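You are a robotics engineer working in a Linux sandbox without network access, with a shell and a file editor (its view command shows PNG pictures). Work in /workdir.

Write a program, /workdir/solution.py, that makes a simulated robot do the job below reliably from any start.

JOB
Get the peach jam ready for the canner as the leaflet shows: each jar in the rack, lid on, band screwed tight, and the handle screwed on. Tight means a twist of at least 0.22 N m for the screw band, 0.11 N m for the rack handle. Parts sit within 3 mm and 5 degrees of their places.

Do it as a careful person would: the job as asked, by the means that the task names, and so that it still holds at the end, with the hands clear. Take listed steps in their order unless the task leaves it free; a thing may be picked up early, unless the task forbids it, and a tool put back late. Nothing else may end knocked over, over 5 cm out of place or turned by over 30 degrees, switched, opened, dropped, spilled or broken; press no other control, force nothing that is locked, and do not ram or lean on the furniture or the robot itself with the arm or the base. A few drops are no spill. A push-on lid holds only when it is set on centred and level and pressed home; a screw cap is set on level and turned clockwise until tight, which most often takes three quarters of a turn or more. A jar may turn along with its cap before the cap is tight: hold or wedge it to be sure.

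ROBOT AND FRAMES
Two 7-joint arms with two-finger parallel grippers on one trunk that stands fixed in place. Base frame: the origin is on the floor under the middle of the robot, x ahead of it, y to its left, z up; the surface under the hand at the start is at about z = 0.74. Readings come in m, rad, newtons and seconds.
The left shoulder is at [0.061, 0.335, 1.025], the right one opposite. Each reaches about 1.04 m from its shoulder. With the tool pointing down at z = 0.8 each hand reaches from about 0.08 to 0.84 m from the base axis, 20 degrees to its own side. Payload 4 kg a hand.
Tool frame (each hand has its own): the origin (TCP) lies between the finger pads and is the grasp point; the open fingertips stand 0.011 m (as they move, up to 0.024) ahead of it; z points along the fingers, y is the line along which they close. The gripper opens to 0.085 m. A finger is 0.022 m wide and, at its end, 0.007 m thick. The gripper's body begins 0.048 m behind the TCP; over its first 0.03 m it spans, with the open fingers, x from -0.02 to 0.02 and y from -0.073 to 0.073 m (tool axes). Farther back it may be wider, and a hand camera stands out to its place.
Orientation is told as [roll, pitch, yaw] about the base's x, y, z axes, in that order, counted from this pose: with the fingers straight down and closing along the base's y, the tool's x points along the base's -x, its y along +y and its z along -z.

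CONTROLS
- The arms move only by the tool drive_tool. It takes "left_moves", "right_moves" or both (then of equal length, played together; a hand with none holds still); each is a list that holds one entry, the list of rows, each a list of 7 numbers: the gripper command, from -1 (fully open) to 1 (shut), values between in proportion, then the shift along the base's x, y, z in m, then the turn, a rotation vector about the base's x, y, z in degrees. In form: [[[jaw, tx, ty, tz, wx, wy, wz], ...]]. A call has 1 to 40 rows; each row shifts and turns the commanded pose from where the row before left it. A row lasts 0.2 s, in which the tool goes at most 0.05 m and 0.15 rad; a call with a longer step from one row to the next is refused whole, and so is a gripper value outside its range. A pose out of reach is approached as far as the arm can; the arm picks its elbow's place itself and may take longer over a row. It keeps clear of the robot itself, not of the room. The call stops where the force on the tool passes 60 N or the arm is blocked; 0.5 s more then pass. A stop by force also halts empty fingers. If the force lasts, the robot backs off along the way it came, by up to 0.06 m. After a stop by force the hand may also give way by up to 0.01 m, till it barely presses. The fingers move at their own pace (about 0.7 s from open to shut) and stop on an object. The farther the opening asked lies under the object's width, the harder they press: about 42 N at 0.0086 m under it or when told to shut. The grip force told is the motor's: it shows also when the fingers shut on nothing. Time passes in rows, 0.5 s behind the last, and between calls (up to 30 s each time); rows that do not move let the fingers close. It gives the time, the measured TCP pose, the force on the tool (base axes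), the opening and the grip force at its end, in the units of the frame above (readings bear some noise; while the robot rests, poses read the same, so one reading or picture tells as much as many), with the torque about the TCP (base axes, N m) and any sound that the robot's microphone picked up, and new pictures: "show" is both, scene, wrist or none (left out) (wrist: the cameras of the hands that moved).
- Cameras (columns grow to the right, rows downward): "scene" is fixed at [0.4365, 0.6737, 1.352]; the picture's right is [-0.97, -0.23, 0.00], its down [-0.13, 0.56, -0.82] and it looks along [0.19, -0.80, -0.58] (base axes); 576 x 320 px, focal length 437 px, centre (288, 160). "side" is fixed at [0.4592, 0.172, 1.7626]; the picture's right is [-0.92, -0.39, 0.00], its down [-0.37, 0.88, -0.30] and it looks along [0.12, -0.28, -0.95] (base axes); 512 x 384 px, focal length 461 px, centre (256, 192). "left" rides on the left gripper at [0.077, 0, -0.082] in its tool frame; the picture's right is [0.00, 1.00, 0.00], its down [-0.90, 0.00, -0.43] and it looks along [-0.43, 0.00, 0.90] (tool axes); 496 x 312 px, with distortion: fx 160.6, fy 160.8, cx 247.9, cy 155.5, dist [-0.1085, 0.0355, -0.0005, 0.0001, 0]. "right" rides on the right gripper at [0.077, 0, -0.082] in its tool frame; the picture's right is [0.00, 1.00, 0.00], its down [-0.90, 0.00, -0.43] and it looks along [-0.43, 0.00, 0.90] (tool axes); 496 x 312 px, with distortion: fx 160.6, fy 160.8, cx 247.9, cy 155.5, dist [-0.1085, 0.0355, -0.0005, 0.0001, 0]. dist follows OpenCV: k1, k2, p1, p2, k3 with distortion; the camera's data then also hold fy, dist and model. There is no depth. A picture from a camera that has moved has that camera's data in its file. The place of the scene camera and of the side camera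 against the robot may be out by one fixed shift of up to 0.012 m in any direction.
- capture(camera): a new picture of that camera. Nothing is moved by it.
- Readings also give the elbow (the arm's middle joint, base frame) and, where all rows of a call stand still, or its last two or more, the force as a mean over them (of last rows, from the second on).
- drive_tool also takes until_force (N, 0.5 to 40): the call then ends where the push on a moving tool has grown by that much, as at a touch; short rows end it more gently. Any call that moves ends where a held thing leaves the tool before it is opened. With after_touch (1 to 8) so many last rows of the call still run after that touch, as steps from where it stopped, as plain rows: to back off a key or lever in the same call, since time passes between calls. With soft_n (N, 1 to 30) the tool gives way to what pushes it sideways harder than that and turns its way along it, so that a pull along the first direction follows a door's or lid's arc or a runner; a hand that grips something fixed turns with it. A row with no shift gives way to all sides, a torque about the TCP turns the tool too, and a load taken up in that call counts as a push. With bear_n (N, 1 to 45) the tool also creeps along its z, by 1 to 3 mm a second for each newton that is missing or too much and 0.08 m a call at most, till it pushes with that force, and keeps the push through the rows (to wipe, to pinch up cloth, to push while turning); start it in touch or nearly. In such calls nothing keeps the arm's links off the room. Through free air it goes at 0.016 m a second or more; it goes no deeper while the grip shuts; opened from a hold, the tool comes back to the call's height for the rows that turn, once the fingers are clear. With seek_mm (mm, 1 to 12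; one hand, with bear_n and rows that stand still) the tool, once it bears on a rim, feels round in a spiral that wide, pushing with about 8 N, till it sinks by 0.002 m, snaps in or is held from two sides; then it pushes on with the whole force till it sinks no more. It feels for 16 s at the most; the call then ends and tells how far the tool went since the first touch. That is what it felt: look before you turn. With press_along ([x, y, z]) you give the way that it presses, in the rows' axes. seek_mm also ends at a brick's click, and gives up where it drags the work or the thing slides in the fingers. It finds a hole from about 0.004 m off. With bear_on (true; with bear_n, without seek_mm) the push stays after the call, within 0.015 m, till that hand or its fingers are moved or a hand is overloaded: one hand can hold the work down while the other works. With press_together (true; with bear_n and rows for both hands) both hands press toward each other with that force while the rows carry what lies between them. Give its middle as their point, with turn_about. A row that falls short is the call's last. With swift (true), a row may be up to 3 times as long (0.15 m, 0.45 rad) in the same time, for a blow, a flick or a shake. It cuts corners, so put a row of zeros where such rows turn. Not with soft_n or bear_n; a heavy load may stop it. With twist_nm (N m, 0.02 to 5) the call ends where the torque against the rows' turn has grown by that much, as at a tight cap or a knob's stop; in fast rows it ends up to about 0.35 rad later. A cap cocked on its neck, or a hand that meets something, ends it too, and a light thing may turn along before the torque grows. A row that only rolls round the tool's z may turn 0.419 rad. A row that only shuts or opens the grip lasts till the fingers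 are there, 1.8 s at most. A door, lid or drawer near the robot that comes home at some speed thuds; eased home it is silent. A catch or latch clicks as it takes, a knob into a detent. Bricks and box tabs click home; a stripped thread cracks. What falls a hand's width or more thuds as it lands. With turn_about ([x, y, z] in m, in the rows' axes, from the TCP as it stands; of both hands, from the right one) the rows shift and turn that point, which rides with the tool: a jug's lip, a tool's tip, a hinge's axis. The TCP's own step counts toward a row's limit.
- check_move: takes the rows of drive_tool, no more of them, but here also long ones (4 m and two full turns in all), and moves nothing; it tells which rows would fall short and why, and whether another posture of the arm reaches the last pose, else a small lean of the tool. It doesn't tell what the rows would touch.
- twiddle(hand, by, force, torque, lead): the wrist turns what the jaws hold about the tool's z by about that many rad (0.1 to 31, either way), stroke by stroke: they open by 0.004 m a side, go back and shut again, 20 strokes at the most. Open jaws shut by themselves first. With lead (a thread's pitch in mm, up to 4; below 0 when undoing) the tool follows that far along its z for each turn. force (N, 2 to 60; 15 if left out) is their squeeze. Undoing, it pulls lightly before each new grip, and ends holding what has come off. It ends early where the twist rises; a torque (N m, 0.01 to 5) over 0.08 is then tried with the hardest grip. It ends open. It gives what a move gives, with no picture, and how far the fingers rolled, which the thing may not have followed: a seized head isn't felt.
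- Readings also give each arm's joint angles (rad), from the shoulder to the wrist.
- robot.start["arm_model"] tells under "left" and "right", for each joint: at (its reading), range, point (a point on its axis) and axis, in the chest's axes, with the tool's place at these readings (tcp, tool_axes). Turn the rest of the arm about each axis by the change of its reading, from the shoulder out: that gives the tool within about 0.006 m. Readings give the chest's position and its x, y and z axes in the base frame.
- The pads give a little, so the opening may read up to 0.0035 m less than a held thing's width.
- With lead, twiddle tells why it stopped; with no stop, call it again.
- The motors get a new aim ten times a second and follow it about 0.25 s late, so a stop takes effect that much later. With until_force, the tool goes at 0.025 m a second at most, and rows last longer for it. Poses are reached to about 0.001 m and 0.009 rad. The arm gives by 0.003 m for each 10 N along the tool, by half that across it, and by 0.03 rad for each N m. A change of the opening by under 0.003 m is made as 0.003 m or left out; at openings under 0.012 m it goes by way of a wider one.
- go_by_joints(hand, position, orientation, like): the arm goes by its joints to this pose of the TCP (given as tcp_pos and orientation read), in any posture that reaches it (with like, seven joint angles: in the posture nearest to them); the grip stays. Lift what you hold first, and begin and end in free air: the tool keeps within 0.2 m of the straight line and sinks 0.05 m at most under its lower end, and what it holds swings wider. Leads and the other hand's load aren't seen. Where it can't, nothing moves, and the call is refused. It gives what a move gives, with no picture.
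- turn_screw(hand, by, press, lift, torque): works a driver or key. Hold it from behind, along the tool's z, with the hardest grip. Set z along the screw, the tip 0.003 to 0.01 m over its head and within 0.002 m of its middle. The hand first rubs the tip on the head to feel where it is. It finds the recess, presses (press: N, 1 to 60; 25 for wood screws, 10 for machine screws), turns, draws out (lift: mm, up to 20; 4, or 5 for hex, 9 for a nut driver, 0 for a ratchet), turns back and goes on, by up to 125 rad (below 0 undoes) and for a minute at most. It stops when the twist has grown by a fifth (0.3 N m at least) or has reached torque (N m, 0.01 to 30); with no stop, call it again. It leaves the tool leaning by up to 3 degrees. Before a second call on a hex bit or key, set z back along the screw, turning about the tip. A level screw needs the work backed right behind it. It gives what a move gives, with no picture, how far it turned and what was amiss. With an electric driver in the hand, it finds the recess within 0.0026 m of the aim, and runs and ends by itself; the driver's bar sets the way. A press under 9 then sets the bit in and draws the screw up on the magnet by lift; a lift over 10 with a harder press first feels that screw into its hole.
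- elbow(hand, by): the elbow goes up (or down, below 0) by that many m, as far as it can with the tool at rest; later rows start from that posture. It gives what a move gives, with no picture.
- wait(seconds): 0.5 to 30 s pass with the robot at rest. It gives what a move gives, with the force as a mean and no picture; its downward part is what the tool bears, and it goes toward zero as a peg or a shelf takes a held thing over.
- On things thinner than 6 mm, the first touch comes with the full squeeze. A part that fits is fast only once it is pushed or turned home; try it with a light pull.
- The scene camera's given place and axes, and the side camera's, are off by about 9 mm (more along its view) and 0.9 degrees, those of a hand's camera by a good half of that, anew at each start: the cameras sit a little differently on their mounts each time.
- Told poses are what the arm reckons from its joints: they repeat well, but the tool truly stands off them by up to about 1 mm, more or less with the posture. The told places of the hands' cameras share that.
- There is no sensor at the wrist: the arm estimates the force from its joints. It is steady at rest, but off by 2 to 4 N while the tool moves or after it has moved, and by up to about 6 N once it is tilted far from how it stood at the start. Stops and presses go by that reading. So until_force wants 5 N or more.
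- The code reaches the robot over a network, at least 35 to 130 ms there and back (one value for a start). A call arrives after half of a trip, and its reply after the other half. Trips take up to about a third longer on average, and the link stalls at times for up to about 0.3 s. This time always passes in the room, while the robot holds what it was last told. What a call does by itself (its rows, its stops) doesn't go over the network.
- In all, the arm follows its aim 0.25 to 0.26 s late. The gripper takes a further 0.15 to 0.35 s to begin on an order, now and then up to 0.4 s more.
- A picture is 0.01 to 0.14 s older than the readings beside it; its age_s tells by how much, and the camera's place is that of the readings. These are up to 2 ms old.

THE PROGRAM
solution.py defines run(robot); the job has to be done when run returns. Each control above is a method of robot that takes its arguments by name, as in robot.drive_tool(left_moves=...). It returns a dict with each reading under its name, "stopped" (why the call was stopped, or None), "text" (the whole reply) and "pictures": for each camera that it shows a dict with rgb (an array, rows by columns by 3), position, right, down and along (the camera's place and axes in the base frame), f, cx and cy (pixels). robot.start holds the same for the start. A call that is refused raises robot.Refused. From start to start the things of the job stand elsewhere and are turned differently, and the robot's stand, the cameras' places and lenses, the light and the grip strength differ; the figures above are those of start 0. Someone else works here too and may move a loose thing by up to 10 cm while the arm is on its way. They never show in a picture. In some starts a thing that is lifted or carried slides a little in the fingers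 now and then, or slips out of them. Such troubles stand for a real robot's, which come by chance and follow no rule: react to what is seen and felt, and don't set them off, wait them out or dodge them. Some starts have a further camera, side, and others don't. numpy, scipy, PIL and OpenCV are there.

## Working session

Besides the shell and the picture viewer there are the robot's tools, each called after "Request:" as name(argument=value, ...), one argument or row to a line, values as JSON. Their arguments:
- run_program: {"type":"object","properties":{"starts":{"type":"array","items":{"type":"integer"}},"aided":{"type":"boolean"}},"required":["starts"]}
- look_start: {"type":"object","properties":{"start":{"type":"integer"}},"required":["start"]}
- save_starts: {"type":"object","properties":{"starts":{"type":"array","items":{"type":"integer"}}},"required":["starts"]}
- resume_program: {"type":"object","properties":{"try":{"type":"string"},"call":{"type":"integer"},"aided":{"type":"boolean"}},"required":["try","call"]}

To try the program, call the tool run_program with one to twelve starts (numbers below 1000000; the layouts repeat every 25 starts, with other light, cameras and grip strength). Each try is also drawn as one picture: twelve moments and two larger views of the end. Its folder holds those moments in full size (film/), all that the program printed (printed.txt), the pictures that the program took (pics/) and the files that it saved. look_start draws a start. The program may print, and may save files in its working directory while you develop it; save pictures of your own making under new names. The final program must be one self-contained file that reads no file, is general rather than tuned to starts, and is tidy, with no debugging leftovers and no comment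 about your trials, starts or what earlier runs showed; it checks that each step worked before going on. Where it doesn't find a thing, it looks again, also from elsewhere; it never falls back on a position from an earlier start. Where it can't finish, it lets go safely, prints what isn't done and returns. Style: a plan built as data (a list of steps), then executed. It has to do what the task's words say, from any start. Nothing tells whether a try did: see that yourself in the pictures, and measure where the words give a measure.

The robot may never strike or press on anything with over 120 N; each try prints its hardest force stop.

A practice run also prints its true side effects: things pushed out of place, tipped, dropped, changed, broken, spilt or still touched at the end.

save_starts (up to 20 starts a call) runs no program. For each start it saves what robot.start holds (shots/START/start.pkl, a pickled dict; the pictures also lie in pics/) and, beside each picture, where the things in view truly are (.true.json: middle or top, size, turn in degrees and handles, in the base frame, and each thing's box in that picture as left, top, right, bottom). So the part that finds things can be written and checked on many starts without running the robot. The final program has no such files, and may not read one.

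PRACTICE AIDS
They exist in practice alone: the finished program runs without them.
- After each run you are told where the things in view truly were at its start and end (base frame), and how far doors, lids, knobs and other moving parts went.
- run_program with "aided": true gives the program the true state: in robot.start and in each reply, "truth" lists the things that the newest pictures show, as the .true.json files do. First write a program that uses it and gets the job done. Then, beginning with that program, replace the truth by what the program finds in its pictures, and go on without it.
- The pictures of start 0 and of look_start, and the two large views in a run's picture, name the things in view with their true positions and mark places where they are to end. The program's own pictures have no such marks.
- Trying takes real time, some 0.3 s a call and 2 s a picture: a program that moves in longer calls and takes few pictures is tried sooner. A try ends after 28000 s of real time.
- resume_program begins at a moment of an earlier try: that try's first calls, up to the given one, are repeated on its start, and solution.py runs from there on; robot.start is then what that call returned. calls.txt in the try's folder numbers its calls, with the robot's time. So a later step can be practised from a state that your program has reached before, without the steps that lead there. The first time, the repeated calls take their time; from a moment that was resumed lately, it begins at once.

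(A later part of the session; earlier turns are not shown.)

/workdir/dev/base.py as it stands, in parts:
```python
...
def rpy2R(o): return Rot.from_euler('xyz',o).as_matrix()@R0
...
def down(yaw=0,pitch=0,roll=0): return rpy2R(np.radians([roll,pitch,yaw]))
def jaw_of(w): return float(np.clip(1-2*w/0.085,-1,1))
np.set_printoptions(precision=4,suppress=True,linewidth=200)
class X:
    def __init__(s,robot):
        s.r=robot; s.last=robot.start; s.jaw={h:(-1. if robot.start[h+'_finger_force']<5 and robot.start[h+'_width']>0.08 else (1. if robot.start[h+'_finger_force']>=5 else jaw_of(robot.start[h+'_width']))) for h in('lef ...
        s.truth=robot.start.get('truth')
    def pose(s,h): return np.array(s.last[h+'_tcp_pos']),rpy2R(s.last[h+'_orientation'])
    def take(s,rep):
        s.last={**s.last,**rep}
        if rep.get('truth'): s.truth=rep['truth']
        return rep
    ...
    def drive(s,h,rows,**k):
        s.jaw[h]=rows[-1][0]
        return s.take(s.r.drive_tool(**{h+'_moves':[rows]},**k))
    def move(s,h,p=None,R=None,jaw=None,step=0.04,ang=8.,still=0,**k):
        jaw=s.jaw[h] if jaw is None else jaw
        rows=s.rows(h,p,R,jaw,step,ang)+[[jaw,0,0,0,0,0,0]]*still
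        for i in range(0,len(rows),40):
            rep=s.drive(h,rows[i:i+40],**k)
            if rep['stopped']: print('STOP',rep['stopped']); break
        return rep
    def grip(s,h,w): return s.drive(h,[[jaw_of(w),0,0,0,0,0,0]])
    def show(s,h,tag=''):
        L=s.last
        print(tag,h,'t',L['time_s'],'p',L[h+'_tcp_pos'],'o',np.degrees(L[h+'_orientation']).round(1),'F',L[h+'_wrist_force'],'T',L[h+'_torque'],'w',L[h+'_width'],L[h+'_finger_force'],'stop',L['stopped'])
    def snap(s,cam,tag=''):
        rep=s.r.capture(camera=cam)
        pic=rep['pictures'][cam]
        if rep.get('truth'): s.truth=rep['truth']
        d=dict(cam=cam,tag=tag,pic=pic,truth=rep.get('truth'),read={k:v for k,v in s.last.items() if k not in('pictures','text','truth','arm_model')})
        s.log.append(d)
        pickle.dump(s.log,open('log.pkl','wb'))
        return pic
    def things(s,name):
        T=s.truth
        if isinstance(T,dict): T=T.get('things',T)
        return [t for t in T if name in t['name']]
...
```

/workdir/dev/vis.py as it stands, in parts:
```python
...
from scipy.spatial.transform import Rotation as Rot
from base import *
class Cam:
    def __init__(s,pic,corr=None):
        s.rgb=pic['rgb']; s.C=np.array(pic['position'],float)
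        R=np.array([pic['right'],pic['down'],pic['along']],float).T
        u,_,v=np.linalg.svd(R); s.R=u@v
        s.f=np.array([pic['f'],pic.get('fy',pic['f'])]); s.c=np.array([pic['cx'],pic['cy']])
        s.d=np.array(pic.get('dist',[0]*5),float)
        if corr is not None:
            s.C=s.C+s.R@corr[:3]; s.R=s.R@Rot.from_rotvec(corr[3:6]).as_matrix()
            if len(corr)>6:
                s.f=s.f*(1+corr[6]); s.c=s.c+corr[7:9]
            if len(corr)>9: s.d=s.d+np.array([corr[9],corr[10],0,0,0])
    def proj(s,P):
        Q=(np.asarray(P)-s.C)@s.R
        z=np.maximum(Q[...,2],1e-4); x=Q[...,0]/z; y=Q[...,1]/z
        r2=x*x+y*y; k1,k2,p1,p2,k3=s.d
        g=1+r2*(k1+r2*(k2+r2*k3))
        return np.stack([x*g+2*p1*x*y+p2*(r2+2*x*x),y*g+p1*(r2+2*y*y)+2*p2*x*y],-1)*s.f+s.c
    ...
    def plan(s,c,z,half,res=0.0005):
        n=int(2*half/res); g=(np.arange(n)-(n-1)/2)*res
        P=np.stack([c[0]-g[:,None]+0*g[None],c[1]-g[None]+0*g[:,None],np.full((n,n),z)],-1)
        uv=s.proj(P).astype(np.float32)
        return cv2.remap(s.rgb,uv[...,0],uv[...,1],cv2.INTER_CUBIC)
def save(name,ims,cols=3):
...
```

```bash
cd /workdir; grep -v "^  w" runs/005_start3/printed.txt | cut -c1-190 | sed -n 1,32p; cd dev; cat > a3.py <<'E'
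from vis import *
from scipy.optimize import least_squares
from scipy.spatial import cKDTree
from scipy import ndimage as ni
L=pickle.load(open('../runs/005_start3/log.pkl','rb'))
c=np.array([0.593,0.116]); yaw=np.radians(-97)
def holes(cam,z=0.749):
    res=0.0005;half=0.11
    im=cam.plan(c,z,half,res).astype(float).mean(-1)
    bg=cv2.morphologyEx(im,cv2.MORPH_CLOSE,cv2.getStructuringElement(cv2.MORPH_ELLIPSE,(25,25)))
    d=1-im/np.maximum(bg,1)
    lab,n=ni.label(d>0.45)
    out=[];N=im.shape[0]
    for i,sl in enumerate(ni.find_objects(lab)):
        m=lab==i+1;a=m.sum()
        if not 100<a<260: continue
        yy,xx=np.nonzero(m); ev=np.linalg.eigvalsh(np.cov(yy,xx))
        if ev[1]/ev[0]>1.35: continue
        out.append([c[0]-(yy.mean()-(N-1)/2)*res,c[1]-(xx.mean()-(N-1)/2)*res,z,np.sqrt(a/np.pi)*res])
    return np.array(out)
NR=[8,12,20,24]
def pat(R,x,y,a,z):
    return np.vstack([np.c_[x+r*np.cos(a+np.arange(n)*2*np.pi/n),y+r*np.sin(a+np.arange(n)*2*np.pi/n),np.full(n,z)] for r,n in zip(R,NR)])
R_=[0.024,0.044,0.064,0.083]
for h in('left','right'):
    V=[l for l in L if l['cam']==h]
    for l in V:
        p=np.array(l['read'][h+'_tcp_pos']);R=rpy2R(l['read'][h+'_orientation']); cam=Cam(l['pic'])
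        print(R.T@(cam.C-p), (R.T@cam.R).T.ravel()[[0,2,4,6]])
    H=[holes(Cam(l['pic'])) for l in V]
    T=cKDTree(pat(R_,*c,yaw,0)[:,:2]); obs=[]
    for l,hh in zip(V,H):
        d,i=T.query(hh[:,:2]); m=d<0.007
        obs.append((i[m],Cam(l['pic']).proj(hh[m,:3])))
    for full in(0,1):
        def res(x,per=False):
            P=pat(x[:4],*x[4:8])
            o=[(Cam(l['pic'],x[8:]).proj(P[i])-uv) for l,(i,uv) in zip(V,obs)]
            return o if per else np.concatenate(o).ravel()
        r=least_squares(res,np.r_[R_,c,yaw,0.749,np.zeros(6+5*full)],loss='soft_l1',f_scale=0.3,x_scale=0.001)
        np.set_printoptions(precision=5)
        print(h,r.x[:8],np.degrees(r.x[6]),r.x[8:],np.std(res(r.x)),[o.mean(0).round(2).tolist() for o in res(r.x,1)])
        if not full: np.save('corr3%s.npy'%h,r.x[8:])
E
python3 a3.py
```

```text
 left t 2.0 p [0.5925, 0.1151, 0.8994] o [0.1 0.  0. ] F [-0.7, 0.4, -0.4] T [0.11, -0.06, -0.12] w 0.0852 0.1 stop None
 left t 4.4 p [0.6636, 0.1151, 0.8304] o [0.  0.1 0. ] F [-0.3, -0.1, -0.4] T [0.13, -0.07, -0.17] w 0.0852 0.0 stop None
 left t 8.4 p [0.6022, 0.1177, 0.8295] o [  0.   -0.1 -60.4] F [1.6, -0.8, 0.6] T [0.3, 0.38, -0.18] w 0.0852 0.1 stop None
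 left t 13.7 p [0.5924, 0.1162, 0.8299] o [ 0.1 -0.1 70.2] F [0.9, 1.2, 0.2] T [-0.06, 0.32, -0.3] w 0.0852 0.1 stop None
 left t 17.6 p [0.5333, 0.1159, 0.8205] o [  0.1 -20.   -0.4] F [0.8, -1.4, -0.8] T [0.33, 0.33, -0.05] w 0.0852 0.0 stop None
 left t 20.2 p [0.623, 0.1763, 0.8299] o [-25.5   0.4  -0.1] F [0.4, -0.6, -0.4] T [0.33, 0.17, 0.04] w 0.0852 0.1 stop None
 left t 23.4 p [0.6429, 0.1162, 0.8398] o [ 0.  20.   0.2] F [1.9, 0.4, -0.4] T [0.04, 0.46, 0.02] w 0.0852 0.1 stop None
 left t 28.6 p [0.5942, 0.1163, 0.8498] o [  0.3  -0.1 130.1] F [1.2, 0.1, -0.4] T [0.01, 0.26, -0.28] w 0.0852 0.1 stop None
STOP stopped in row 13 (left hand): the force on the tool changed by as much as was asked; the commanded pose now lies on the row's line, as far along as the tool got
touch left t 44.6 p [0.4303, 0.1161, 0.7506] o [ 0.1 -0.1  0. ] F [-0.2, -0.6, 1.7] T [0.23, 0.06, -0.08] w 0.0852 0.2 stop stopped in row 13 (left hand): the force on the tool changed by as
  up1 left t 46.6 p [0.4304, 0.116, 0.752] o [ 0.  -0.2  0. ] F [0.4, -0.8, -0.1] T [0.17, 0.08, -0.16] w 0.0852 0.1 stop None
  up1 left t 47.4 p [0.4303, 0.1159, 0.7528] o [ 0.  -0.2  0. ] F [0.1, -0.8, -0.7] T [0.06, 0.04, -0.33] w 0.0852 0.0 stop None
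STOP stopped in row 9 (left hand): the force on the tool changed by as much as was asked; the commanded pose now lies on the row's line, as far along as the tool got
touch left t 51.0 p [0.4301, 0.1164, 0.7588] o [0.  0.4 0. ] F [0.8, -0.3, 0.5] T [0.2, 0.19, -0.2] w 0.0605 0.5 stop stopped in row 9 (left hand): the force on the tool changed by as much a
  up1 left t 53.0 p [0.4302, 0.1165, 0.7599] o [ 0.   0.4 -0.1] F [0.9, -0.1, -1.2] T [0.35, 0.18, -0.24] w 0.0605 0.1 stop None
  up1 left t 53.8 p [0.4302, 0.1162, 0.761] o [ 0.   0.4 -0.1] F [0.8, -0.2, -1.2] T [0.17, 0.05, -0.07] w 0.0605 0.0 stop None
STOP stopped in row 8 (left hand): the force on the tool changed by as much as was asked; the commanded pose now lies on the row's line, as far along as the tool got
touch left t 57.2 p [0.4295, 0.1155, 0.7609] o [ 0.  -0.3 -0.1] F [0.5, -0.1, 2.2] T [0.02, 0.13, 0.12] w 0.0504 0.3 stop stopped in row 8 (left hand): the force on the tool changed by as mu
  up1 left t 59.1 p [0.4295, 0.1156, 0.7619] o [ 0.  -0.3 -0.1] F [0.6, -0.2, 0.4] T [0.03, 0.16, -0.11] w 0.0504 0.1 stop None
  up1 left t 60.0 p [0.4294, 0.1155, 0.7629] o [ 0.  -0.3 -0.1] F [1.1, 0.5, -0.2] T [0.01, 0.13, -0.22] w 0.0504 0.0 stop None
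STOP stopped in row 6 (left hand): the force on the tool changed by as much as was asked; the commanded pose now lies on the row's line, as far along as the tool got
touch left t 63.0 p [0.4302, 0.1165, 0.7634] o [0.  0.  0.3] F [0.9, 0.2, 2.0] T [0.16, 0.28, -0.1] w 0.0305 0.0 stop stopped in row 6 (left hand): the force on the tool changed by as much a
  up1 left t 65.0 p [0.4302, 0.1165, 0.7644] o [0.  0.  0.3] F [0.7, -0.1, 0.2] T [0.18, 0.01, 0.01] w 0.0305 0.1 stop None
  up1 left t 65.8 p [0.4303, 0.1164, 0.7655] o [0.  0.  0.3] F [0.3, -0.3, 0.3] T [0.0, -0.09, -0.1] w 0.0305 0.1 stop None
STOP stopped in row 6 (left hand): the force on the tool changed by as much as was asked; the commanded pose now lies on the row's line, as far along as the tool got
touch left t 68.8 p [0.4303, 0.1161, 0.7641] o [ 0.   0.  -0.2] F [0.8, 0.3, 1.8] T [-0.09, 0.19, 0.12] w 0.0067 0.1 stop stopped in row 6 (left hand): the force on the tool changed by as mu
  up1 left t 70.8 p [0.4304, 0.1158, 0.7649] o [ 0.   0.  -0.2] F [0.2, -0.2, 0.0] T [0.22, 0.1, -0.1] w 0.0067 0.0 stop None
  up1 left t 71.6 p [0.4305, 0.1158, 0.7664] o [ 0.   0.  -0.2] F [0.2, -0.4, -0.8] T [0.24, 0.17, -0.22] w 0.0067 0.1 stop None
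 right t 77.9 p [0.5934, 0.1155, 0.8997] o [-0.1  0.1 -0.1] F [-0.4, 1.4, -0.3] T [-0.23, -0.47, -0.05] w 0.0852 0.0 stop None
 right t 80.6 p [0.6271, 0.115, 0.8646] o [ 0.2 -0.1  0. ] F [-2.5, -1.3, -0.1] T [0.19, -0.43, -0.11] w 0.0852 0.1 stop None
 right t 84.2 p [0.5927, 0.1158, 0.8297] o [  0.    0.  -70.4] F [-1.0, -1.5, 0.3] T [0.29, -0.31, -0.05] w 0.0852 0.1 stop None
 right t 90.5 p [0.5919, 0.1157, 0.8286] o [ 0.  -0.1 55.4] F [-1.3, 1.4, 0.7] T [-0.26, -0.54, -0.16] w 0.0852 0.0 stop None
[ 0.0769 -0.0008 -0.0818] [ 0.0009 -0.0009  0.0005 -0.4308]
[ 0.0768 -0.0004 -0.0815] [ 0.0007 -0.0009  0.0002 -0.4308]
[ 0.0764 -0.0002 -0.0816] [ 0.0008 -0.0008  0.0004 -0.4291]
[ 0.0777 -0.0002 -0.0818] [-0.      0.0002  0.0001 -0.4314]
[ 0.0766 -0.0008 -0.0815] [-0.0004 -0.0005 -0.0006 -0.4304]
[ 0.0771 -0.0007 -0.0813] [ 0.0001 -0.0011 -0.0004 -0.4304]
[ 0.0767 -0.0005 -0.0816] [-0.0008 -0.0006 -0.001  -0.4312]
[ 0.0775  0.0002 -0.0815] [ 0.0003  0.0006  0.0005 -0.4304]
left [ 0.02401  0.04398  0.06404  0.08304  0.59286  0.11655 -1.689    0.74917] -96.77256830290216 [-0.00385  0.00029  0.00398 -0.00071  0.01076 -0.00133] 0.16341972810628883 [[-0.07, 0.01], [-0.02, -0.11], [0.0, 0.03], [-0.12, 0.03], [-0.12, -0.14], [0.04, 0.36], [0.15, -0.14], [0.1, 0.01]]
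left [ 0.02399  0.04395  0.064    0.08299  0.59286  0.11655 -1.68947  0.74911] -96.79923094892162 [-0.00394  0.00016  0.00395  0.00042  0.00739 -0.00103  0.00151 -0.63355 -0.27008  0.00049 -0.00131] 0.1592416795886345 [[-0.1, -0.03], [-0.02, -0.11], [0.01, 0.05], [-0.12, 0.05], [-0.1, -0.12], [0.04, 0.37], [0.14, -0.14], [0.09, 0.01]]
[ 0.0771  0.0002 -0.0815] [-0.00034 -0.00059 -0.00056 -0.4307 ]
[ 0.07694 -0.00006 -0.08135] [ 0.0005  -0.00062  0.00019 -0.4303 ]
[ 0.07705  0.00002 -0.0813 ] [ 0.00076 -0.00018  0.0006  -0.43034]
[ 0.07656 -0.00024 -0.08145] [ 0.00079 -0.0012   0.0002  -0.43053]
[ 0.07693  0.00014 -0.08131] [-0.0006  -0.00011 -0.00059 -0.42976]
[ 0.07735 -0.0001  -0.0813 ] [ 0.00097 -0.00009  0.00084 -0.43035]
[ 0.07715 -0.00009 -0.08138] [ 0.00004 -0.00145 -0.00059 -0.4308 ]
[ 0.0766  -0.00008 -0.08155] [ 0.00048 -0.00019  0.00035 -0.43052]
right [ 0.02395  0.04386  0.06377  0.08273  0.59299  0.11604 -1.69819  0.74888] -97.29896774396528 [ 0.00477  0.00006  0.00406  0.00251 -0.00246  0.00325] 0.1383955159090612 [[0.01, 0.02], [-0.0, -0.07], [-0.11, 0.1], [0.04, -0.1], [0.08, 0.03], [0.06, 0.07], [-0.02, 0.11], [-0.02, -0.12]]
right [ 0.02395  0.04387  0.06378  0.08274  0.59299  0.11604 -1.6983   0.74888] -97.30518878947632 [ 0.0047   0.00003  0.0039   0.00483 -0.00523  0.00323  0.00114 -0.52544 -0.4139  -0.0015   0.00581] 0.13639420233340607 [[-0.01, 0.01], [-0.01, -0.07], [-0.1, 0.1], [0.05, -0.1], [0.09, 0.03], [0.06, 0.07], [-0.02, 0.11], [-0.02, -0.12]]
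```

```bash
cd /workdir/dev; sed -i "s/s.c=np.array(\[pic\['cx'\],pic\['cy'\]\])/s.c=np.array([pic['cx'],pic['cy']])-0.5/" vis.py
cat >> vis.py <<'E'
MP=np.array([0.077,0,-0.0815]); MR=np.array([[0,1,0],[-0.9027,0,-0.4303],[-0.4303,0,0.9027]]).T
def tcp_pic(l):
    h=l['cam'];p=np.array(l['read'][h+'_tcp_pos']);R=rpy2R(l['read'][h+'_orientation'])
    q=dict(l['pic']);q['position']=p+R@MP;A=R@MR;q['right'],q['down'],q['along']=A.T
    return q
E
python3 a3.py | grep -E "^(left|right)" | sed -n '1p;3p'; sed "s/^c=np.array/for l in L: l['pic']=tcp_pic(l)\nc=np.array/; s/corr3%s/corrT3%s/" a3.py > a3b.py; python3 a3b.py | grep -E "^(left|right)"| sed -n '1p;3p'
cat > a4.py <<'E'
from vis import *
L=pickle.load(open('../runs/005_start3/log.pkl','rb'))
c=np.array([0.5929,0.1163]); yaw=np.radians(-97)
cams=[Cam(l['pic'],np.load('corr3%s.npy'%l['cam'])) for l in L]
ims=[]
for z in(0.768,0.7715,0.775):
    ims.append(np.median([cm.plan(c,z,0.1) for cm in cams],0))
# side elevation through the stud
def elev(cm,c,z0,half,res=0.0001):
    d=np.r_[c,0]-cm.C;d[2]=0;d/=np.linalg.norm(d);u=np.array([d[1],-d[0],0])
    n=int(2*half/res); g=(np.arange(n)-(n-1)/2)*res
    P=np.r_[c,z0]+g[None,:,None]*u-g[:,None,None]*np.array([0,0,1.])
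    uv=cm.proj(P).astype(np.float32)
    return cv2.remap(cm.rgb,uv[...,0],uv[...,1],cv2.INTER_CUBIC)
for k in(4,5,12): ims.append(elev(cams[k],c,0.759,0.02))
save('a',ims)
E
python3 a4.py
```

```text
left [ 0.024    0.04398  0.06403  0.08302  0.59285  0.11655 -1.6894   0.74913] -96.79535205099386 [-0.00392  0.00012  0.00415  0.00156  0.00813 -0.00109] 0.15673862610797165 [[-0.1, -0.02], [-0.01, -0.1], [0.0, 0.04], [-0.11, 0.05], [-0.11, -0.14], [0.04, 0.36], [0.15, -0.14], [0.09, 0.0]]
right [ 0.02395  0.04386  0.06379  0.08275  0.59298  0.11604 -1.69819  0.74887] -97.2991279910833 [ 0.00466 -0.00007  0.00411  0.00492 -0.00492  0.00322] 0.1365497960492173 [[-0.01, -0.01], [-0.0, -0.06], [-0.1, 0.1], [0.04, -0.1], [0.09, 0.03], [0.06, 0.08], [-0.01, 0.1], [-0.02, -0.11]]
left [ 0.02401  0.04399  0.06403  0.08302  0.59264  0.11705 -1.69395  0.7491 ] -97.05596485938221 [-0.00371 -0.00003  0.00406  0.00058  0.00674  0.003  ] 0.12655870415773224 [[-0.11, -0.01], [-0.03, -0.03], [0.03, -0.12], [0.05, 0.09], [-0.17, -0.04], [-0.07, 0.07], [0.15, 0.07], [0.09, -0.05]]
right [ 0.02404  0.04409  0.06409  0.08314  0.59312  0.11591 -1.69539  0.74935] -97.13881507521961 [ 0.00416  0.00014  0.00296  0.00403 -0.00175  0.00085] 0.14251090972346242 [[-0.0, -0.03], [-0.03, 0.05], [0.03, -0.03], [-0.14, 0.1], [-0.05, -0.15], [0.05, -0.16], [0.07, 0.04], [0.05, 0.12]]
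```

View /workdir/v/a.png

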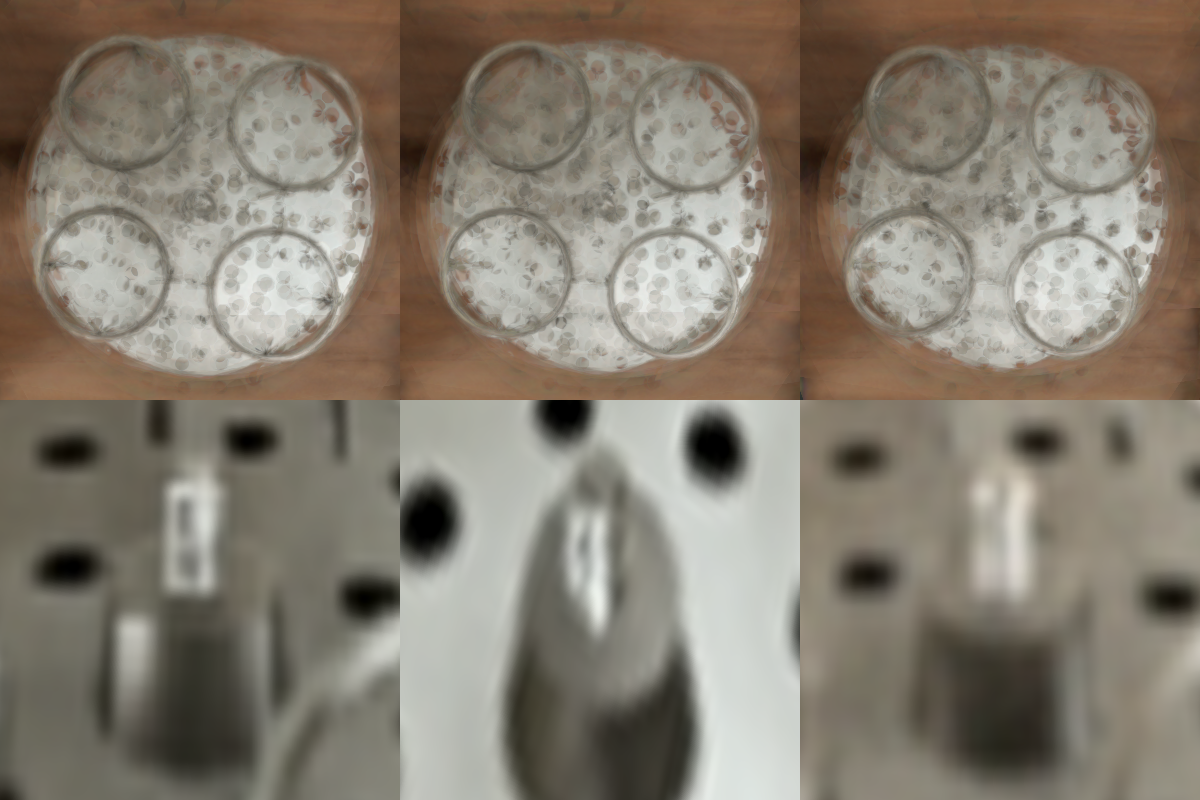

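```bash
cd /workdir/dev; python3 - <<'E'
s=open('base.py').read()
s=s.replace("class X:","_f=None\ndef print(*a):\n    global _f\n    _f=_f or open('out.txt','w')\n    _f.write(' '.join(str(b) for b in a)+'\\n'); _f.flush()\nclass X:")
s=s.replace("    def grip(s,h,w)","""    def fine(s,h,p,R,**k):
        s.move(h,p,R,**k)
        for i in range(2):
            q,Q=s.pose(h)
            if np.linalg.norm(q-p)<0.0004 and Rot.from_matrix(R@Q.T).magnitude()<0.004: break
            s.move(h,p,R)
    def say(s,rep):
        print('   |',[l for l in rep['text'].split('\\n') if not l.startswith(('left_','right_','chest','time_s'))])
    def grip(s,h,w)""").replace("'stop',L['stopped'])","'stop',str(L['stopped'])[:60])")
open('base.py','w').write(s)
v=open('vis.py').read().replace("from base import *","from base import *\nfrom builtins import print")
open('vis.py','w').write(v)
E
cat > e3.py <<'E'
def run(robot):
    x=X(robot)
    lids=[np.array(t['centre']) for t in x.things('flat')]
    jars=[np.array(t['centre']) for t in x.things('jam jar')]
    rc={'left':np.array([0.5926,0.1170]),'right':np.array([0.5931,0.1159])}
    def ring(h,k):
        a=np.radians(-97.1+45+90*k); return rc[h]+0.0594*np.array([np.cos(a),np.sin(a)])
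    h='left'
    for k,j in enumerate(jars):
        x.move(h,[j[0],j[1],0.9],down(45),jaw=jaw_of(0.072))
        x.fine(h,[j[0],j[1],0.84],down(45)); x.snap(h,'jar')
        x.fine(h,[j[0],j[1],0.796],down(45)); x.snap(h,'jar0')
        x.say(x.grip(h,0.0)); x.show(h,'grip')
        x.move(h,[j[0],j[1],0.885],down(45)); x.show(h,'lift');x.snap(h,'jarheld')
        c=ring(h,k); yaw=-97.1+45+90*k; yaw=(yaw+90)%180-90
        x.move(h,[*c,0.885],down(yaw))
        x.fine(h,[*c,0.835],down(yaw)); x.show(h,'over');x.snap(h,'jarheld')
        x.say(x.move(h,[*c,0.795],None,step=0.003,until_force=6)); x.show(h,'down')
        x.grip(h,0.072); x.show(h,'open')
        x.move(h,[*c,0.85],None); x.snap(h,'jarin')
        x.move(h,[*c,0.9],None)
        print(x.things('jam jar'))
    x.move(h,[0.5,0.35,0.95],down(0))
    h='right'
    for k,l in enumerate(lids):
        x.move(h,[l[0],l[1],0.9],down(45),jaw=jaw_of(0.066))
        x.fine(h,[l[0],l[1],0.80],down(45)); x.snap(h,'lid')
        x.fine(h,[l[0],l[1],0.7795],down(45)); x.snap(h,'lid0')
        x.say(x.grip(h,0.048)); x.show(h,'grip')
        x.move(h,[l[0],l[1],0.885],down(45)); x.show(h,'lift');x.snap(h,'lidheld')
        c=ring(h,k); yaw=20
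        if k==1:
            x.grip(h,0.048)
        x.move(h,[*c,0.885],down(yaw))
        x.fine(h,[*c,0.84],down(yaw)); x.show(h,'over');x.snap(h,'lidheld')
        if np.linalg.norm(x.pose(h)[0][:2]-c)>0.001:
            print('out of reach')
            x.move(h,[*c,0.885],down(yaw)); x.move(h,[l[0],l[1],0.885],down(45)); x.fine(h,[l[0],l[1],0.79],down(45));x.move(h,[l[0],l[1],0.78],down(45)); x.grip(h,0.066);x.move(h,[l[0],l[1],0.885],down(45));continue
        x.say(x.move(h,[*c,0.82],None,step=0.002,until_force=5)); x.show(h,'down')
        x.grip(h,0.066); x.show(h,'open')
        x.move(h,[*c,0.86],None); x.snap(h,'lidon')
        x.move(h,[*c,0.9],None)
        print(x.things('flat'))
E
cat base.py e3.py > ../solution.py
```

```text
(no output)
```

Request:
run_program(
  starts=[3],
  aided=true,
)

```text
start 3: the program ran to its end; ended at 191 s after 176 calls; force stops 0; side effects: none; picture: runs/006_start3/film.png
truly, at the start (base frame, m): small canning rack middle [0.593, 0.116, 0.757], turned -97.0 degrees; little peach jam jar middle [0.6, 0.395, 0.775], turned -90.0 degrees; flat canning lid middle [0.487, -0.072, 0.763], turned -90.0 degrees; little peach jam jar middle [0.6, 0.305, 0.775], turned -90.0 degrees; flat canning lid middle [0.487, -0.15, 0.763], turned -90.0 degrees; little peach jam jar middle [0.51, 0.395, 0.775], turned -90.0 degrees; flat canning lid middle [0.565, -0.072, 0.763], turned -90.0 degrees; little peach jam jar middle [0.51, 0.305, 0.775], turned -90.0 degrees; flat canning lid middle [0.565, -0.15, 0.763], turned -90.0 degrees; screw band middle [0.397, -0.208, 0.747], turned 10.0 degrees; screw band middle [0.581, -0.242, 0.755], turned -101.0 degrees; screw band middle [0.643, -0.072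, 0.755], turned -90.0 degrees; screw band middle [0.643, -0.15, 0.755], turned -90.0 degrees; rack handle middle [0.723, -0.236, 0.753], turned -30.0 degrees; blue enamel jar tray middle [0.555, 0.35, 0.745], turned -90.0 degrees; lid drying board middle [0.565, -0.15, 0.753], turned -90.0 degrees
truly, at the end (base frame, m): small canning rack middle [0.593, 0.116, 0.757], turned -97.0 degrees; little peach jam jar middle [0.63, 0.069, 0.78], turned 173.0 degrees; flat canning lid middle [0.487, -0.072, 0.763], turned -90.0 degrees; little peach jam jar middle [0.64, 0.154, 0.78], turned -97.0 degrees; flat canning lid middle [0.486, -0.151, 0.763], turned -90.0 degrees; little peach jam jar middle [0.556, 0.163, 0.78], turned 173.0 degrees; flat canning lid middle [0.556, 0.163, 0.811], turned -115.0 degrees; little peach jam jar middle [0.546, 0.08, 0.78], turned -97.0 degrees; flat canning lid middle [0.546, 0.081, 0.811], turned -115.0 degrees; screw band middle [0.397, -0.208, 0.747], turned 10.0 degrees; screw band middle [0.581, -0.242, 0.755], turned -101.0 degrees; screw band middle [0.643, -0.072, 0.755], turned -90.0 degrees; screw band middle [0.643, -0.15, 0.755], turned -90.0 degrees; rack handle middle [0.723, -0.236, 0.753], turned -30.0 degrees; blue enamel jar tray middle [0.555, 0.35, 0.745], turned -90.0 degrees; lid drying board middle [0.565, -0.15, 0.753], turned -90.0 degrees
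```

```bash
cd /workdir/runs/006_start3; grep -v "^\[{" out.txt | cut -c1-200 | sed -n '1,18p;36,90p'; cat calls.txt | tail -5 | cut -c1-200
```

```text
   | ["left joints allow a turn about the tool's z of: [1.222, -6.283]"]
grip left t 9.4 p [0.5996, 0.3954, 0.7959] o [ 0.4  0.3 44.9] F [0.4, -0.1, -0.2] T [0.12, -0.01, -0.07] w 0.0559 41.2 stop None
lift left t 10.7 p [0.5999, 0.3949, 0.8855] o [-0.1  0.  45.3] F [0.5, -0.6, -3.0] T [0.15, 0.05, -0.08] w 0.0559 41.5 stop None
over left t 17.0 p [0.6291, 0.0692, 0.8356] o [ -0.1   0.  -52.1] F [1.1, 0.2, -2.8] T [0.17, 0.06, -0.21] w 0.0559 41.3 stop None
STOP stopped in row 14 (left hand): the force on the tool changed by as much as was asked; the commanded pose now lies on the row's line, as far along as the tool got
   | ["left joints allow a turn about the tool's z of: [0.0, -6.283]", "stopped in row 14 (left hand): the force on the tool changed by as much as was asked; the commanded pose now lies on the row's l
down left t 20.6 p [0.6295, 0.0709, 0.8014] o [ -0.1   0.  -52.1] F [1.2, 0.0, -0.5] T [0.15, 0.37, -0.02] w 0.0559 41.4 stop stopped in row 14 (left hand): the force on the tool changed
open left t 21.8 p [0.6296, 0.0708, 0.8016] o [ -0.1   0.  -52.1] F [1.3, -0.1, 1.3] T [0.13, 0.39, -0.06] w 0.072 0.1 stop None
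   | ["left joints allow a turn about the tool's z of: [1.571, -6.109]"]
grip left t 34.6 p [0.5999, 0.3048, 0.7956] o [-0.2 -0.1 45.2] F [1.2, 0.1, -0.1] T [0.18, 0.05, -0.24] w 0.0559 41.4 stop None
lift left t 35.9 p [0.5995, 0.3053, 0.8847] o [ 0.   0.1 44.7] F [1.0, 0.0, -2.3] T [0.01, 0.18, -0.02] w 0.0559 40.8 stop None
over left t 40.3 p [0.6393, 0.1534, 0.8348] o [-0.4 -0.1 37.7] F [1.0, 0.2, -1.7] T [0.04, 0.2, -0.09] w 0.0559 41.3 stop None
STOP stopped in row 14 (left hand): the force on the tool changed by as much as was asked; the commanded pose now lies on the row's line, as far along as the tool got
   | ["left joints allow a turn about the tool's z of: [1.571, -5.76]", "stopped in row 14 (left hand): the force on the tool changed by as much as was asked; the commanded pose now lies on the row's 
down left t 44.0 p [0.6399, 0.1545, 0.8007] o [-0.4 -0.1 37.7] F [-0.3, -0.6, -1.4] T [0.01, 0.12, -0.03] w 0.0559 40.7 stop stopped in row 14 (left hand): the force on the tool changed
open left t 45.5 p [0.64, 0.1544, 0.8009] o [-0.4 -0.1 37.7] F [-0.3, -0.5, 0.6] T [0.0, 0.12, -0.03] w 0.072 0.0 stop None
   | ["left joints allow a turn about the tool's z of: [1.571, -6.283]"]
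grip left t 57.1 p [0.5098, 0.3957, 0.7967] o [ 0.   0.  45.2] F [0.7, 0.2, 0.8] T [-0.03, 0.18, -0.02] w 0.0559 40.8 stop None
over right t 109.9 p [0.6285, 0.0685, 0.8395] o [-0.4  0.  19.7] F [-1.0, 0.5, -0.3] T [0.08, -0.21, -0.22] w 0.0509 20.0 stop None
out of reach
   | ["right joints allow a turn about the tool's z of: [6.283, -0.524]"]
grip right t 127.3 p [0.4875, -0.1496, 0.7798] o [ 0.1 -0.1 45.1] F [-0.1, -0.4, -1.7] T [0.05, -0.26, -0.14] w 0.0509 20.2 stop None
lift right t 128.5 p [0.4871, -0.1498, 0.8852] o [ 0.1  0.  45.1] F [-1.3, 0.4, -0.9] T [-0.12, -0.41, -0.17] w 0.0509 20.0 stop None
over right t 135.7 p [0.6233, 0.126, 0.8685] o [ 0.2 -1.1 21.9] F [-0.9, 1.3, -0.2] T [-0.32, -0.36, 0.02] w 0.0509 20.0 stop None
out of reach
   | ["right joints allow a turn about the tool's z of: [6.283, -0.175]"]
grip right t 153.5 p [0.5651, -0.0712, 0.7802] o [ 0.2  0.4 44.9] F [-1.0, 1.4, -2.2] T [-0.19, -0.27, -0.18] w 0.0509 19.3 stop None
lift right t 155.5 p [0.5649, -0.0723, 0.8829] o [ 0.1 -0.1 45. ] F [-1.7, -0.4, -0.6] T [0.15, -0.34, -0.13] w 0.0509 20.0 stop None
over right t 161.1 p [0.5566, 0.1637, 0.8399] o [ 0.3  0.2 19.9] F [-2.7, 0.7, 0.3] T [-0.14, -0.66, -0.15] w 0.0509 19.9 stop None
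STOP stopped in row 9 (right hand): the force on the tool changed by as much as was asked; the commanded pose now lies on the row's line, as far along as the tool got
   | ["right joints allow a turn about the tool's z of: [5.76, -0.524]", "stopped in row 9 (right hand): the force on the tool changed by as much as was asked; the commanded pose now lies on the row's
down right t 163.6 p [0.5569, 0.1631, 0.8288] o [ 0.3  0.1 19.9] F [-2.3, 0.3, 1.4] T [0.07, -0.51, 0.01] w 0.0509 20.0 stop stopped in row 9 (right hand): the force on the tool changed
open right t 165.1 p [0.5569, 0.1632, 0.8287] o [ 0.3  0.1 19.9] F [-2.3, 0.3, 0.7] T [0.11, -0.47, 0.02] w 0.0667 0.1 stop None
   | ["right joints allow a turn about the tool's z of: [6.283, -0.175]"]
grip right t 177.8 p [0.5643, -0.1496, 0.7799] o [ 0.3  0.3 45.2] F [-1.3, 0.9, -0.6] T [-0.2, -0.35, -0.22] w 0.0509 19.3 stop None
lift right t 179.2 p [0.5654, -0.1498, 0.8842] o [ 0.2  0.  45.1] F [-2.0, 0.4, -0.3] T [0.0, -0.61, -0.24] w 0.0509 19.7 stop None
over right t 184.5 p [0.5462, 0.0796, 0.8399] o [ 0.  -0.3 19.7] F [-1.2, 1.0, -0.8] T [-0.1, -0.22, -0.25] w 0.0509 19.4 stop None
STOP stopped in row 9 (right hand): the force on the tool changed by as much as was asked; the commanded pose now lies on the row's line, as far along as the tool got
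   | ["right joints allow a turn about the tool's z of: [6.109, -0.698]", "stopped in row 9 (right hand): the force on the tool changed by as much as was asked; the commanded pose now lies on the row'
down right t 187.0 p [0.5464, 0.0801, 0.8283] o [ 0.  -0.2 19.8] F [-1.5, 0.5, 0.2] T [-0.06, -0.26, -0.18] w 0.0509 20.1 stop stopped in row 9 (right hand): the force on the tool changed
open right t 188.4 p [0.5463, 0.0802, 0.8282] o [ 0.  -0.2 19.8] F [-1.5, 0.8, -0.6] T [-0.1, -0.26, -0.18] w 0.0665 0.0 stop None
172 187.0 s drive_tool
173 188.4 s drive_tool
174 189.3 s drive_tool
175 189.4 s capture
176 190.6 s drive_tool
```

```bash
cd /workdir/dev; cat > a5.py <<'E'
from vis import *
L=pickle.load(open('../runs/006_start3/log.pkl','rb'))
print([(i,l['tag']) for i,l in enumerate(L)])
def crop(l): return cv2.resize(l['pic']['rgb'][90:312,138:358],None,fx=1.6,fy=1.6,interpolation=cv2.INTER_CUBIC)
lo=[i for i,l in enumerate(L) if l['tag']=='lidon']
save('a',[crop(L[i]) for i in [0,1,2,3,19,20,21,22,lo[0]-1,lo[0],lo[1]-1,lo[1]]],4)
E
python3 a5.py
```

```text
[(0, 'jar'), (1, 'jar0'), (2, 'jarheld'), (3, 'jarheld'), (4, 'jarin'), (5, 'jar'), (6, 'jar0'), (7, 'jarheld'), (8, 'jarheld'), (9, 'jarin'), (10, 'jar'), (11, 'jar0'), (12, 'jarheld'), (13, 'jarheld'), (14, 'jarin'), (15, 'jar'), (16, 'jar0'), (17, 'jarheld'), (18, 'jarheld'), (19, 'jarin'), (20, 'lid'), (21, 'lid0'), (22, 'lidheld'), (23, 'lidheld'), (24, 'lid'), (25, 'lid0'), (26, 'lidheld'), (27, 'lidheld'), (28, 'lid'), (29, 'lid0'), (30, 'lidheld'), (31, 'lidheld'), (32, 'lidon'), (33, 'lid'), (34, 'lid0'), (35, 'lidheld'), (36, 'lidheld'), (37, 'lidon')]
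```

View /workdir/v/a.png

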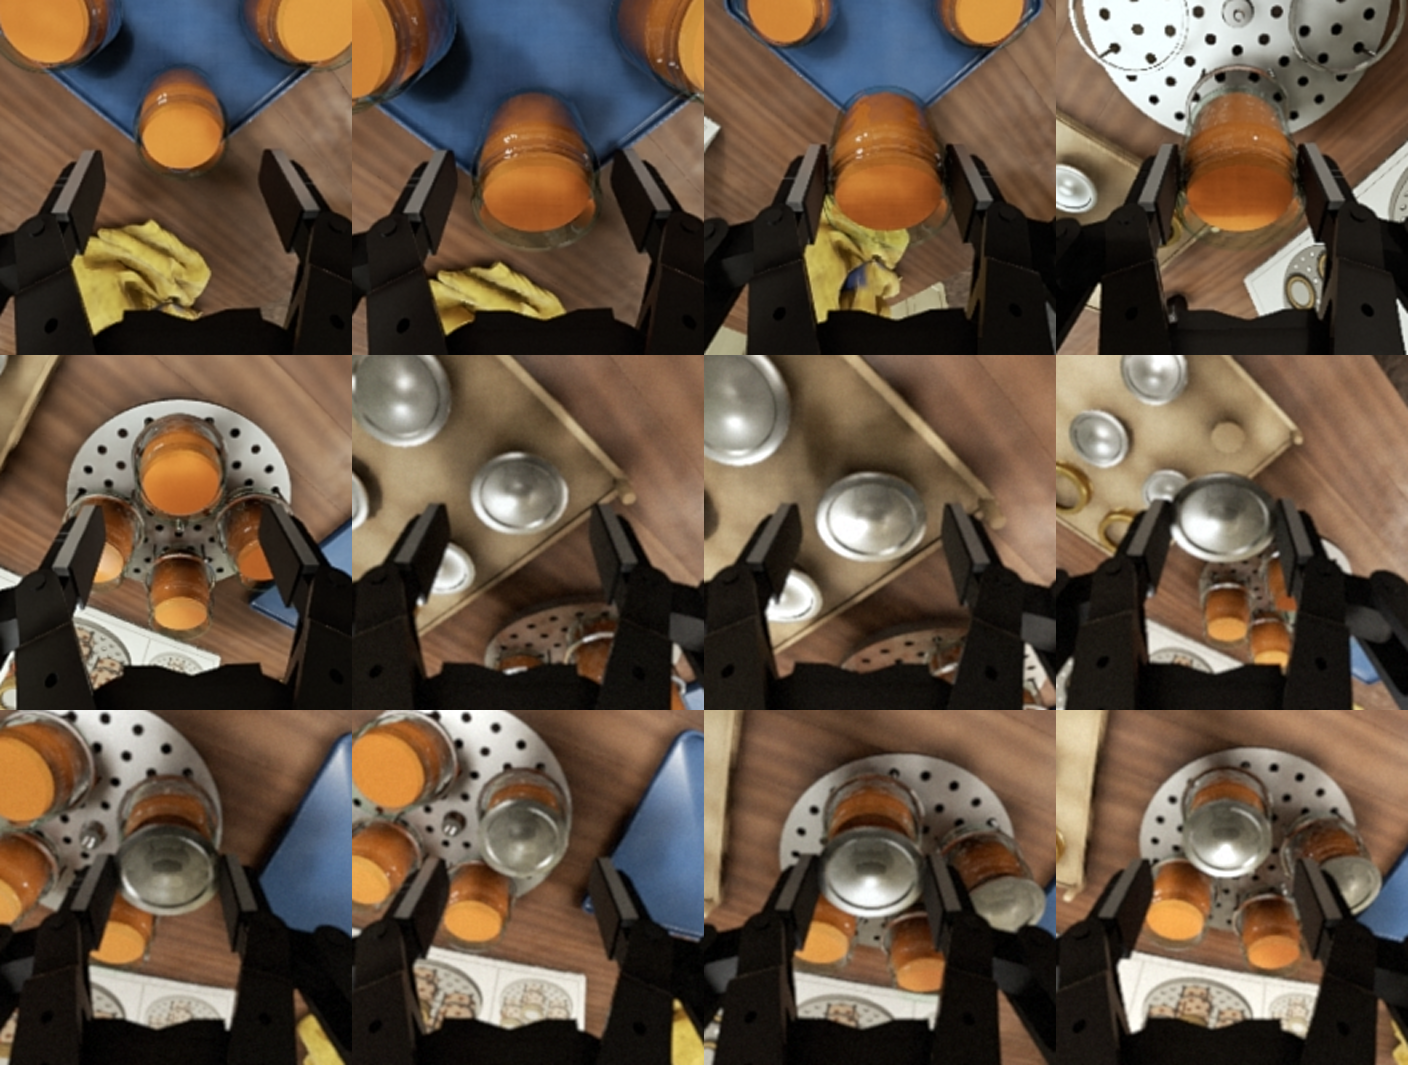

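```bash
cd /workdir/dev; cat > e4.py <<'E'
def tr(x,near,names=('jam jar','band','flat','canning rack')):
    x.take(x.r.capture(camera='side'))
    o=[]
    for n in names:
        T=x.things(n)
        if T:
            t=min(T,key=lambda t:np.linalg.norm(np.array(t['centre'][:2])-near)); o.append((n[:4],t['centre'],t['yaw'],t['tilt']))
    print('     ',o)
def run(robot):
    x=X(robot); x.jaw['right']=jaw_of(0.066)
    h='right'
    b=np.array([0.643,-0.072]); c=np.array([0.5461,0.0800])
    x.move(h,[*b,0.9],down(20),jaw=jaw_of(0.070))
    x.fine(h,[*b,0.80],down(20)); x.snap(h,'band')
    x.fine(h,[*b,0.771],down(20)); x.snap(h,'band0')
    x.grip(h,0.053); x.show(h,'grip')
    x.move(h,[*b,0.885],down(20)); x.snap(h,'bandheld')
    x.move(h,[*c,0.885],down(20))
    x.fine(h,[*c,0.845],down(20)); x.show(h,'over');x.snap(h,'bandheld')
    x.move(h,[*c,0.815],None,step=0.002,until_force=5); x.show(h,'down'); x.snap(h,'banddown'); tr(x,c)
    for k in range(8):
        rep=x.drive(h,[[x.jaw[h],0,0,0,0,0,-7.5]]*6,bear_n=8); x.show(h,'turn'); x.say(rep); tr(x,c)
    x.snap(h,'banddown')
E
cat base.py e4.py > ../solution.py
```

```text
(no output)
```

Request:
resume_program(
  try="runs/006_start3",
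  call=176,
  aided=true,
)

```text
start 3: the program ran to its end; ended at 225 s after 37 calls; force stops 0; side effects: cr band2 is still touched; picture: runs/007_start3/film.png
truly, at the start (base frame, m): small canning rack middle [0.593, 0.116, 0.757], turned -97.0 degrees; little peach jam jar middle [0.6, 0.395, 0.775], turned -90.0 degrees; flat canning lid middle [0.487, -0.072, 0.763], turned -90.0 degrees; little peach jam jar middle [0.6, 0.305, 0.775], turned -90.0 degrees; flat canning lid middle [0.487, -0.15, 0.763], turned -90.0 degrees; little peach jam jar middle [0.51, 0.395, 0.775], turned -90.0 degrees; flat canning lid middle [0.565, -0.072, 0.763], turned -90.0 degrees; little peach jam jar middle [0.51, 0.305, 0.775], turned -90.0 degrees; flat canning lid middle [0.565, -0.15, 0.763], turned -90.0 degrees; screw band middle [0.397, -0.208, 0.747], turned 10.0 degrees; screw band middle [0.581, -0.242, 0.755], turned -101.0 degrees; screw band middle [0.643, -0.072, 0.755], turned -90.0 degrees; screw band middle [0.643, -0.15, 0.755], turned -90.0 degrees; rack handle middle [0.723, -0.236, 0.753], turned -30.0 degrees; blue enamel jar tray middle [0.555, 0.35, 0.745], turned -90.0 degrees; lid drying board middle [0.565, -0.15, 0.753], turned -90.0 degrees
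truly, at the end (base frame, m): small canning rack middle [0.593, 0.116, 0.757], turned -97.0 degrees; little peach jam jar middle [0.63, 0.069, 0.78], turned 173.0 degrees; flat canning lid middle [0.487, -0.072, 0.763], turned -90.0 degrees; little peach jam jar middle [0.64, 0.154, 0.78], turned -97.0 degrees; flat canning lid middle [0.486, -0.151, 0.763], turned -90.0 degrees; little peach jam jar middle [0.556, 0.164, 0.78], turned 173.0 degrees; flat canning lid middle [0.556, 0.164, 0.811], turned -115.0 degrees; little peach jam jar middle [0.547, 0.081, 0.78], turned -109.0 degrees; flat canning lid middle [0.547, 0.081, 0.811], turned -128.0 degrees; screw band middle [0.397, -0.208, 0.747], turned 10.0 degrees; screw band middle [0.581, -0.242, 0.755], turned -101.0 degrees; screw band middle [0.547, 0.081, 0.81], turned -89.0 degrees; screw band middle [0.643, -0.15, 0.755], turned -90.0 degrees; rack handle middle [0.723, -0.236, 0.753], turned -30.0 degrees; blue enamel jar tray middle [0.555, 0.35, 0.745], turned -90.0 degrees; lid drying board middle [0.565, -0.15, 0.753], turned -90.0 degrees
```

```bash
cd /workdir/runs; d=$(ls -d * | tail -1); echo $d; cut -c1-260 $d/out.txt
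```

```text
007_start3
grip right t 199.9 p [0.6426, -0.0719, 0.7707] o [-0.3 -0.1 19.9] F [-1.6, -0.5, 0.1] T [0.23, -0.54, -0.23] w 0.0571 20.2 stop None
over right t 206.4 p [0.5464, 0.08, 0.8449] o [ 0.3  0.1 19.8] F [-1.1, -0.5, -0.7] T [0.12, -0.18, -0.12] w 0.0571 20.1 stop None
STOP stopped in row 11 (right hand): the force on the tool changed by as much as was asked; the commanded pose now lies on the row's line, as far along as the tool got
down right t 209.3 p [0.546, 0.0796, 0.8294] o [ 0.3  0.1 19.8] F [-0.7, -0.3, 0.7] T [0.08, -0.33, 0.02] w 0.0571 20.4 stop stopped in row 11 (right hand): the force on the tool change
      [('jam ', [0.546, 0.08, 0.78], -97.0, 0), ('band', [0.546, 0.08, 0.814], -90.0, 0), ('flat', [0.546, 0.081, 0.811], -115.0, 0), ('cann', [0.593, 0.116, 0.757], -97.0, 0)]
turn right t 211.3 p [0.5468, 0.0803, 0.8285] o [  0.2  -0.1 -25.2] F [-2.7, -1.8, 6.4] T [0.14, -0.63, -0.21] w 0.0571 20.3 stop None
   | ["right joints allow a turn about the tool's z of: [5.411, -1.571]"]
      [('jam ', [0.547, 0.081, 0.78], -104.0, 0), ('band', [0.547, 0.081, 0.813], -135.0, 0), ('flat', [0.547, 0.081, 0.811], -123.0, 0), ('cann', [0.593, 0.116, 0.757], -97.0, 0)]
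turn right t 213.3 p [0.5468, 0.0807, 0.8277] o [  0.3   0.1 -70. ] F [-2.5, -0.7, 8.1] T [-0.03, -0.62, -0.12] w 0.0571 20.6 stop None
   | ["right joints allow a turn about the tool's z of: [4.538, -2.269]"]
      [('jam ', [0.547, 0.081, 0.78], -104.0, 0), ('band', [0.547, 0.081, 0.812], -180.0, 0), ('flat', [0.547, 0.081, 0.811], -123.0, 0), ('cann', [0.593, 0.116, 0.757], -97.0, 0)]
turn right t 215.2 p [0.5471, 0.0808, 0.8271] o [   0.3    0.4 -114.9] F [-2.9, -1.6, 8.4] T [0.0, -0.42, -0.05] w 0.0571 20.1 stop None
   | ["right joints allow a turn about the tool's z of: [3.84, -3.142]"]
      [('jam ', [0.547, 0.081, 0.78], -105.0, 0), ('band', [0.547, 0.081, 0.812], 136.0, 0), ('flat', [0.547, 0.081, 0.811], -123.0, 0), ('cann', [0.593, 0.116, 0.757], -97.0, 0)]
turn right t 217.2 p [0.5474, 0.0804, 0.8266] o [   0.1    0.5 -160.1] F [-0.4, -0.1, 8.3] T [-0.08, -0.29, -0.13] w 0.0571 20.0 stop None
   | ["right joints allow a turn about the tool's z of: [3.142, -3.84]"]
      [('jam ', [0.547, 0.081, 0.78], -105.0, 0), ('band', [0.547, 0.081, 0.811], 91.0, 0), ('flat', [0.547, 0.081, 0.811], -123.0, 0), ('cann', [0.593, 0.116, 0.757], -97.0, 0)]
turn right t 219.3 p [0.5473, 0.0803, 0.8257] o [ -0.1   0.1 154.7] F [-2.8, 0.9, 8.0] T [-0.29, -0.44, -0.16] w 0.0571 19.7 stop None
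   | ["right joints allow a turn about the tool's z of: [2.269, -4.712]"]
      [('jam ', [0.547, 0.081, 0.78], -106.0, 0), ('band', [0.547, 0.081, 0.811], 45.0, 0), ('flat', [0.547, 0.081, 0.811], -124.0, 0), ('cann', [0.593, 0.116, 0.757], -97.0, 0)]
turn right t 221.2 p [0.547, 0.0801, 0.8252] o [ -0.2  -0.1 109.9] F [-2.3, -2.5, 8.1] T [0.34, -0.12, -0.22] w 0.0571 19.9 stop None
   | ["right joints allow a turn about the tool's z of: [1.571, -5.411]"]
      [('jam ', [0.547, 0.081, 0.78], -106.0, 0), ('band', [0.547, 0.081, 0.811], 1.0, 0), ('flat', [0.547, 0.081, 0.811], -125.0, 0), ('cann', [0.593, 0.116, 0.757], -97.0, 0)]
turn right t 223.2 p [0.547, 0.08, 0.8246] o [ 0.   0.  64.8] F [-4.9, -0.9, 9.6] T [-0.14, -0.58, -0.2] w 0.0571 20.1 stop None
   | ["right joints allow a turn about the tool's z of: [0.698, -6.283]"]
      [('jam ', [0.547, 0.081, 0.78], -106.0, 0), ('band', [0.547, 0.081, 0.81], -44.0, 0), ('flat', [0.547, 0.081, 0.811], -125.0, 0), ('cann', [0.593, 0.116, 0.757], -97.0, 0)]
turn right t 225.1 p [0.5466, 0.0803, 0.824] o [ 0.2  0.2 20. ] F [-3.4, 0.3, 6.4] T [-0.2, -0.44, -0.18] w 0.0571 20.3 stop None
   | ["right joints allow a turn about the tool's z of: [0.0, -6.283]"]
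      [('jam ', [0.547, 0.081, 0.78], -109.0, 0), ('band', [0.547, 0.081, 0.81], -89.0, 0), ('flat', [0.547, 0.081, 0.811], -128.0, 0), ('cann', [0.593, 0.116, 0.757], -97.0, 0)]
```

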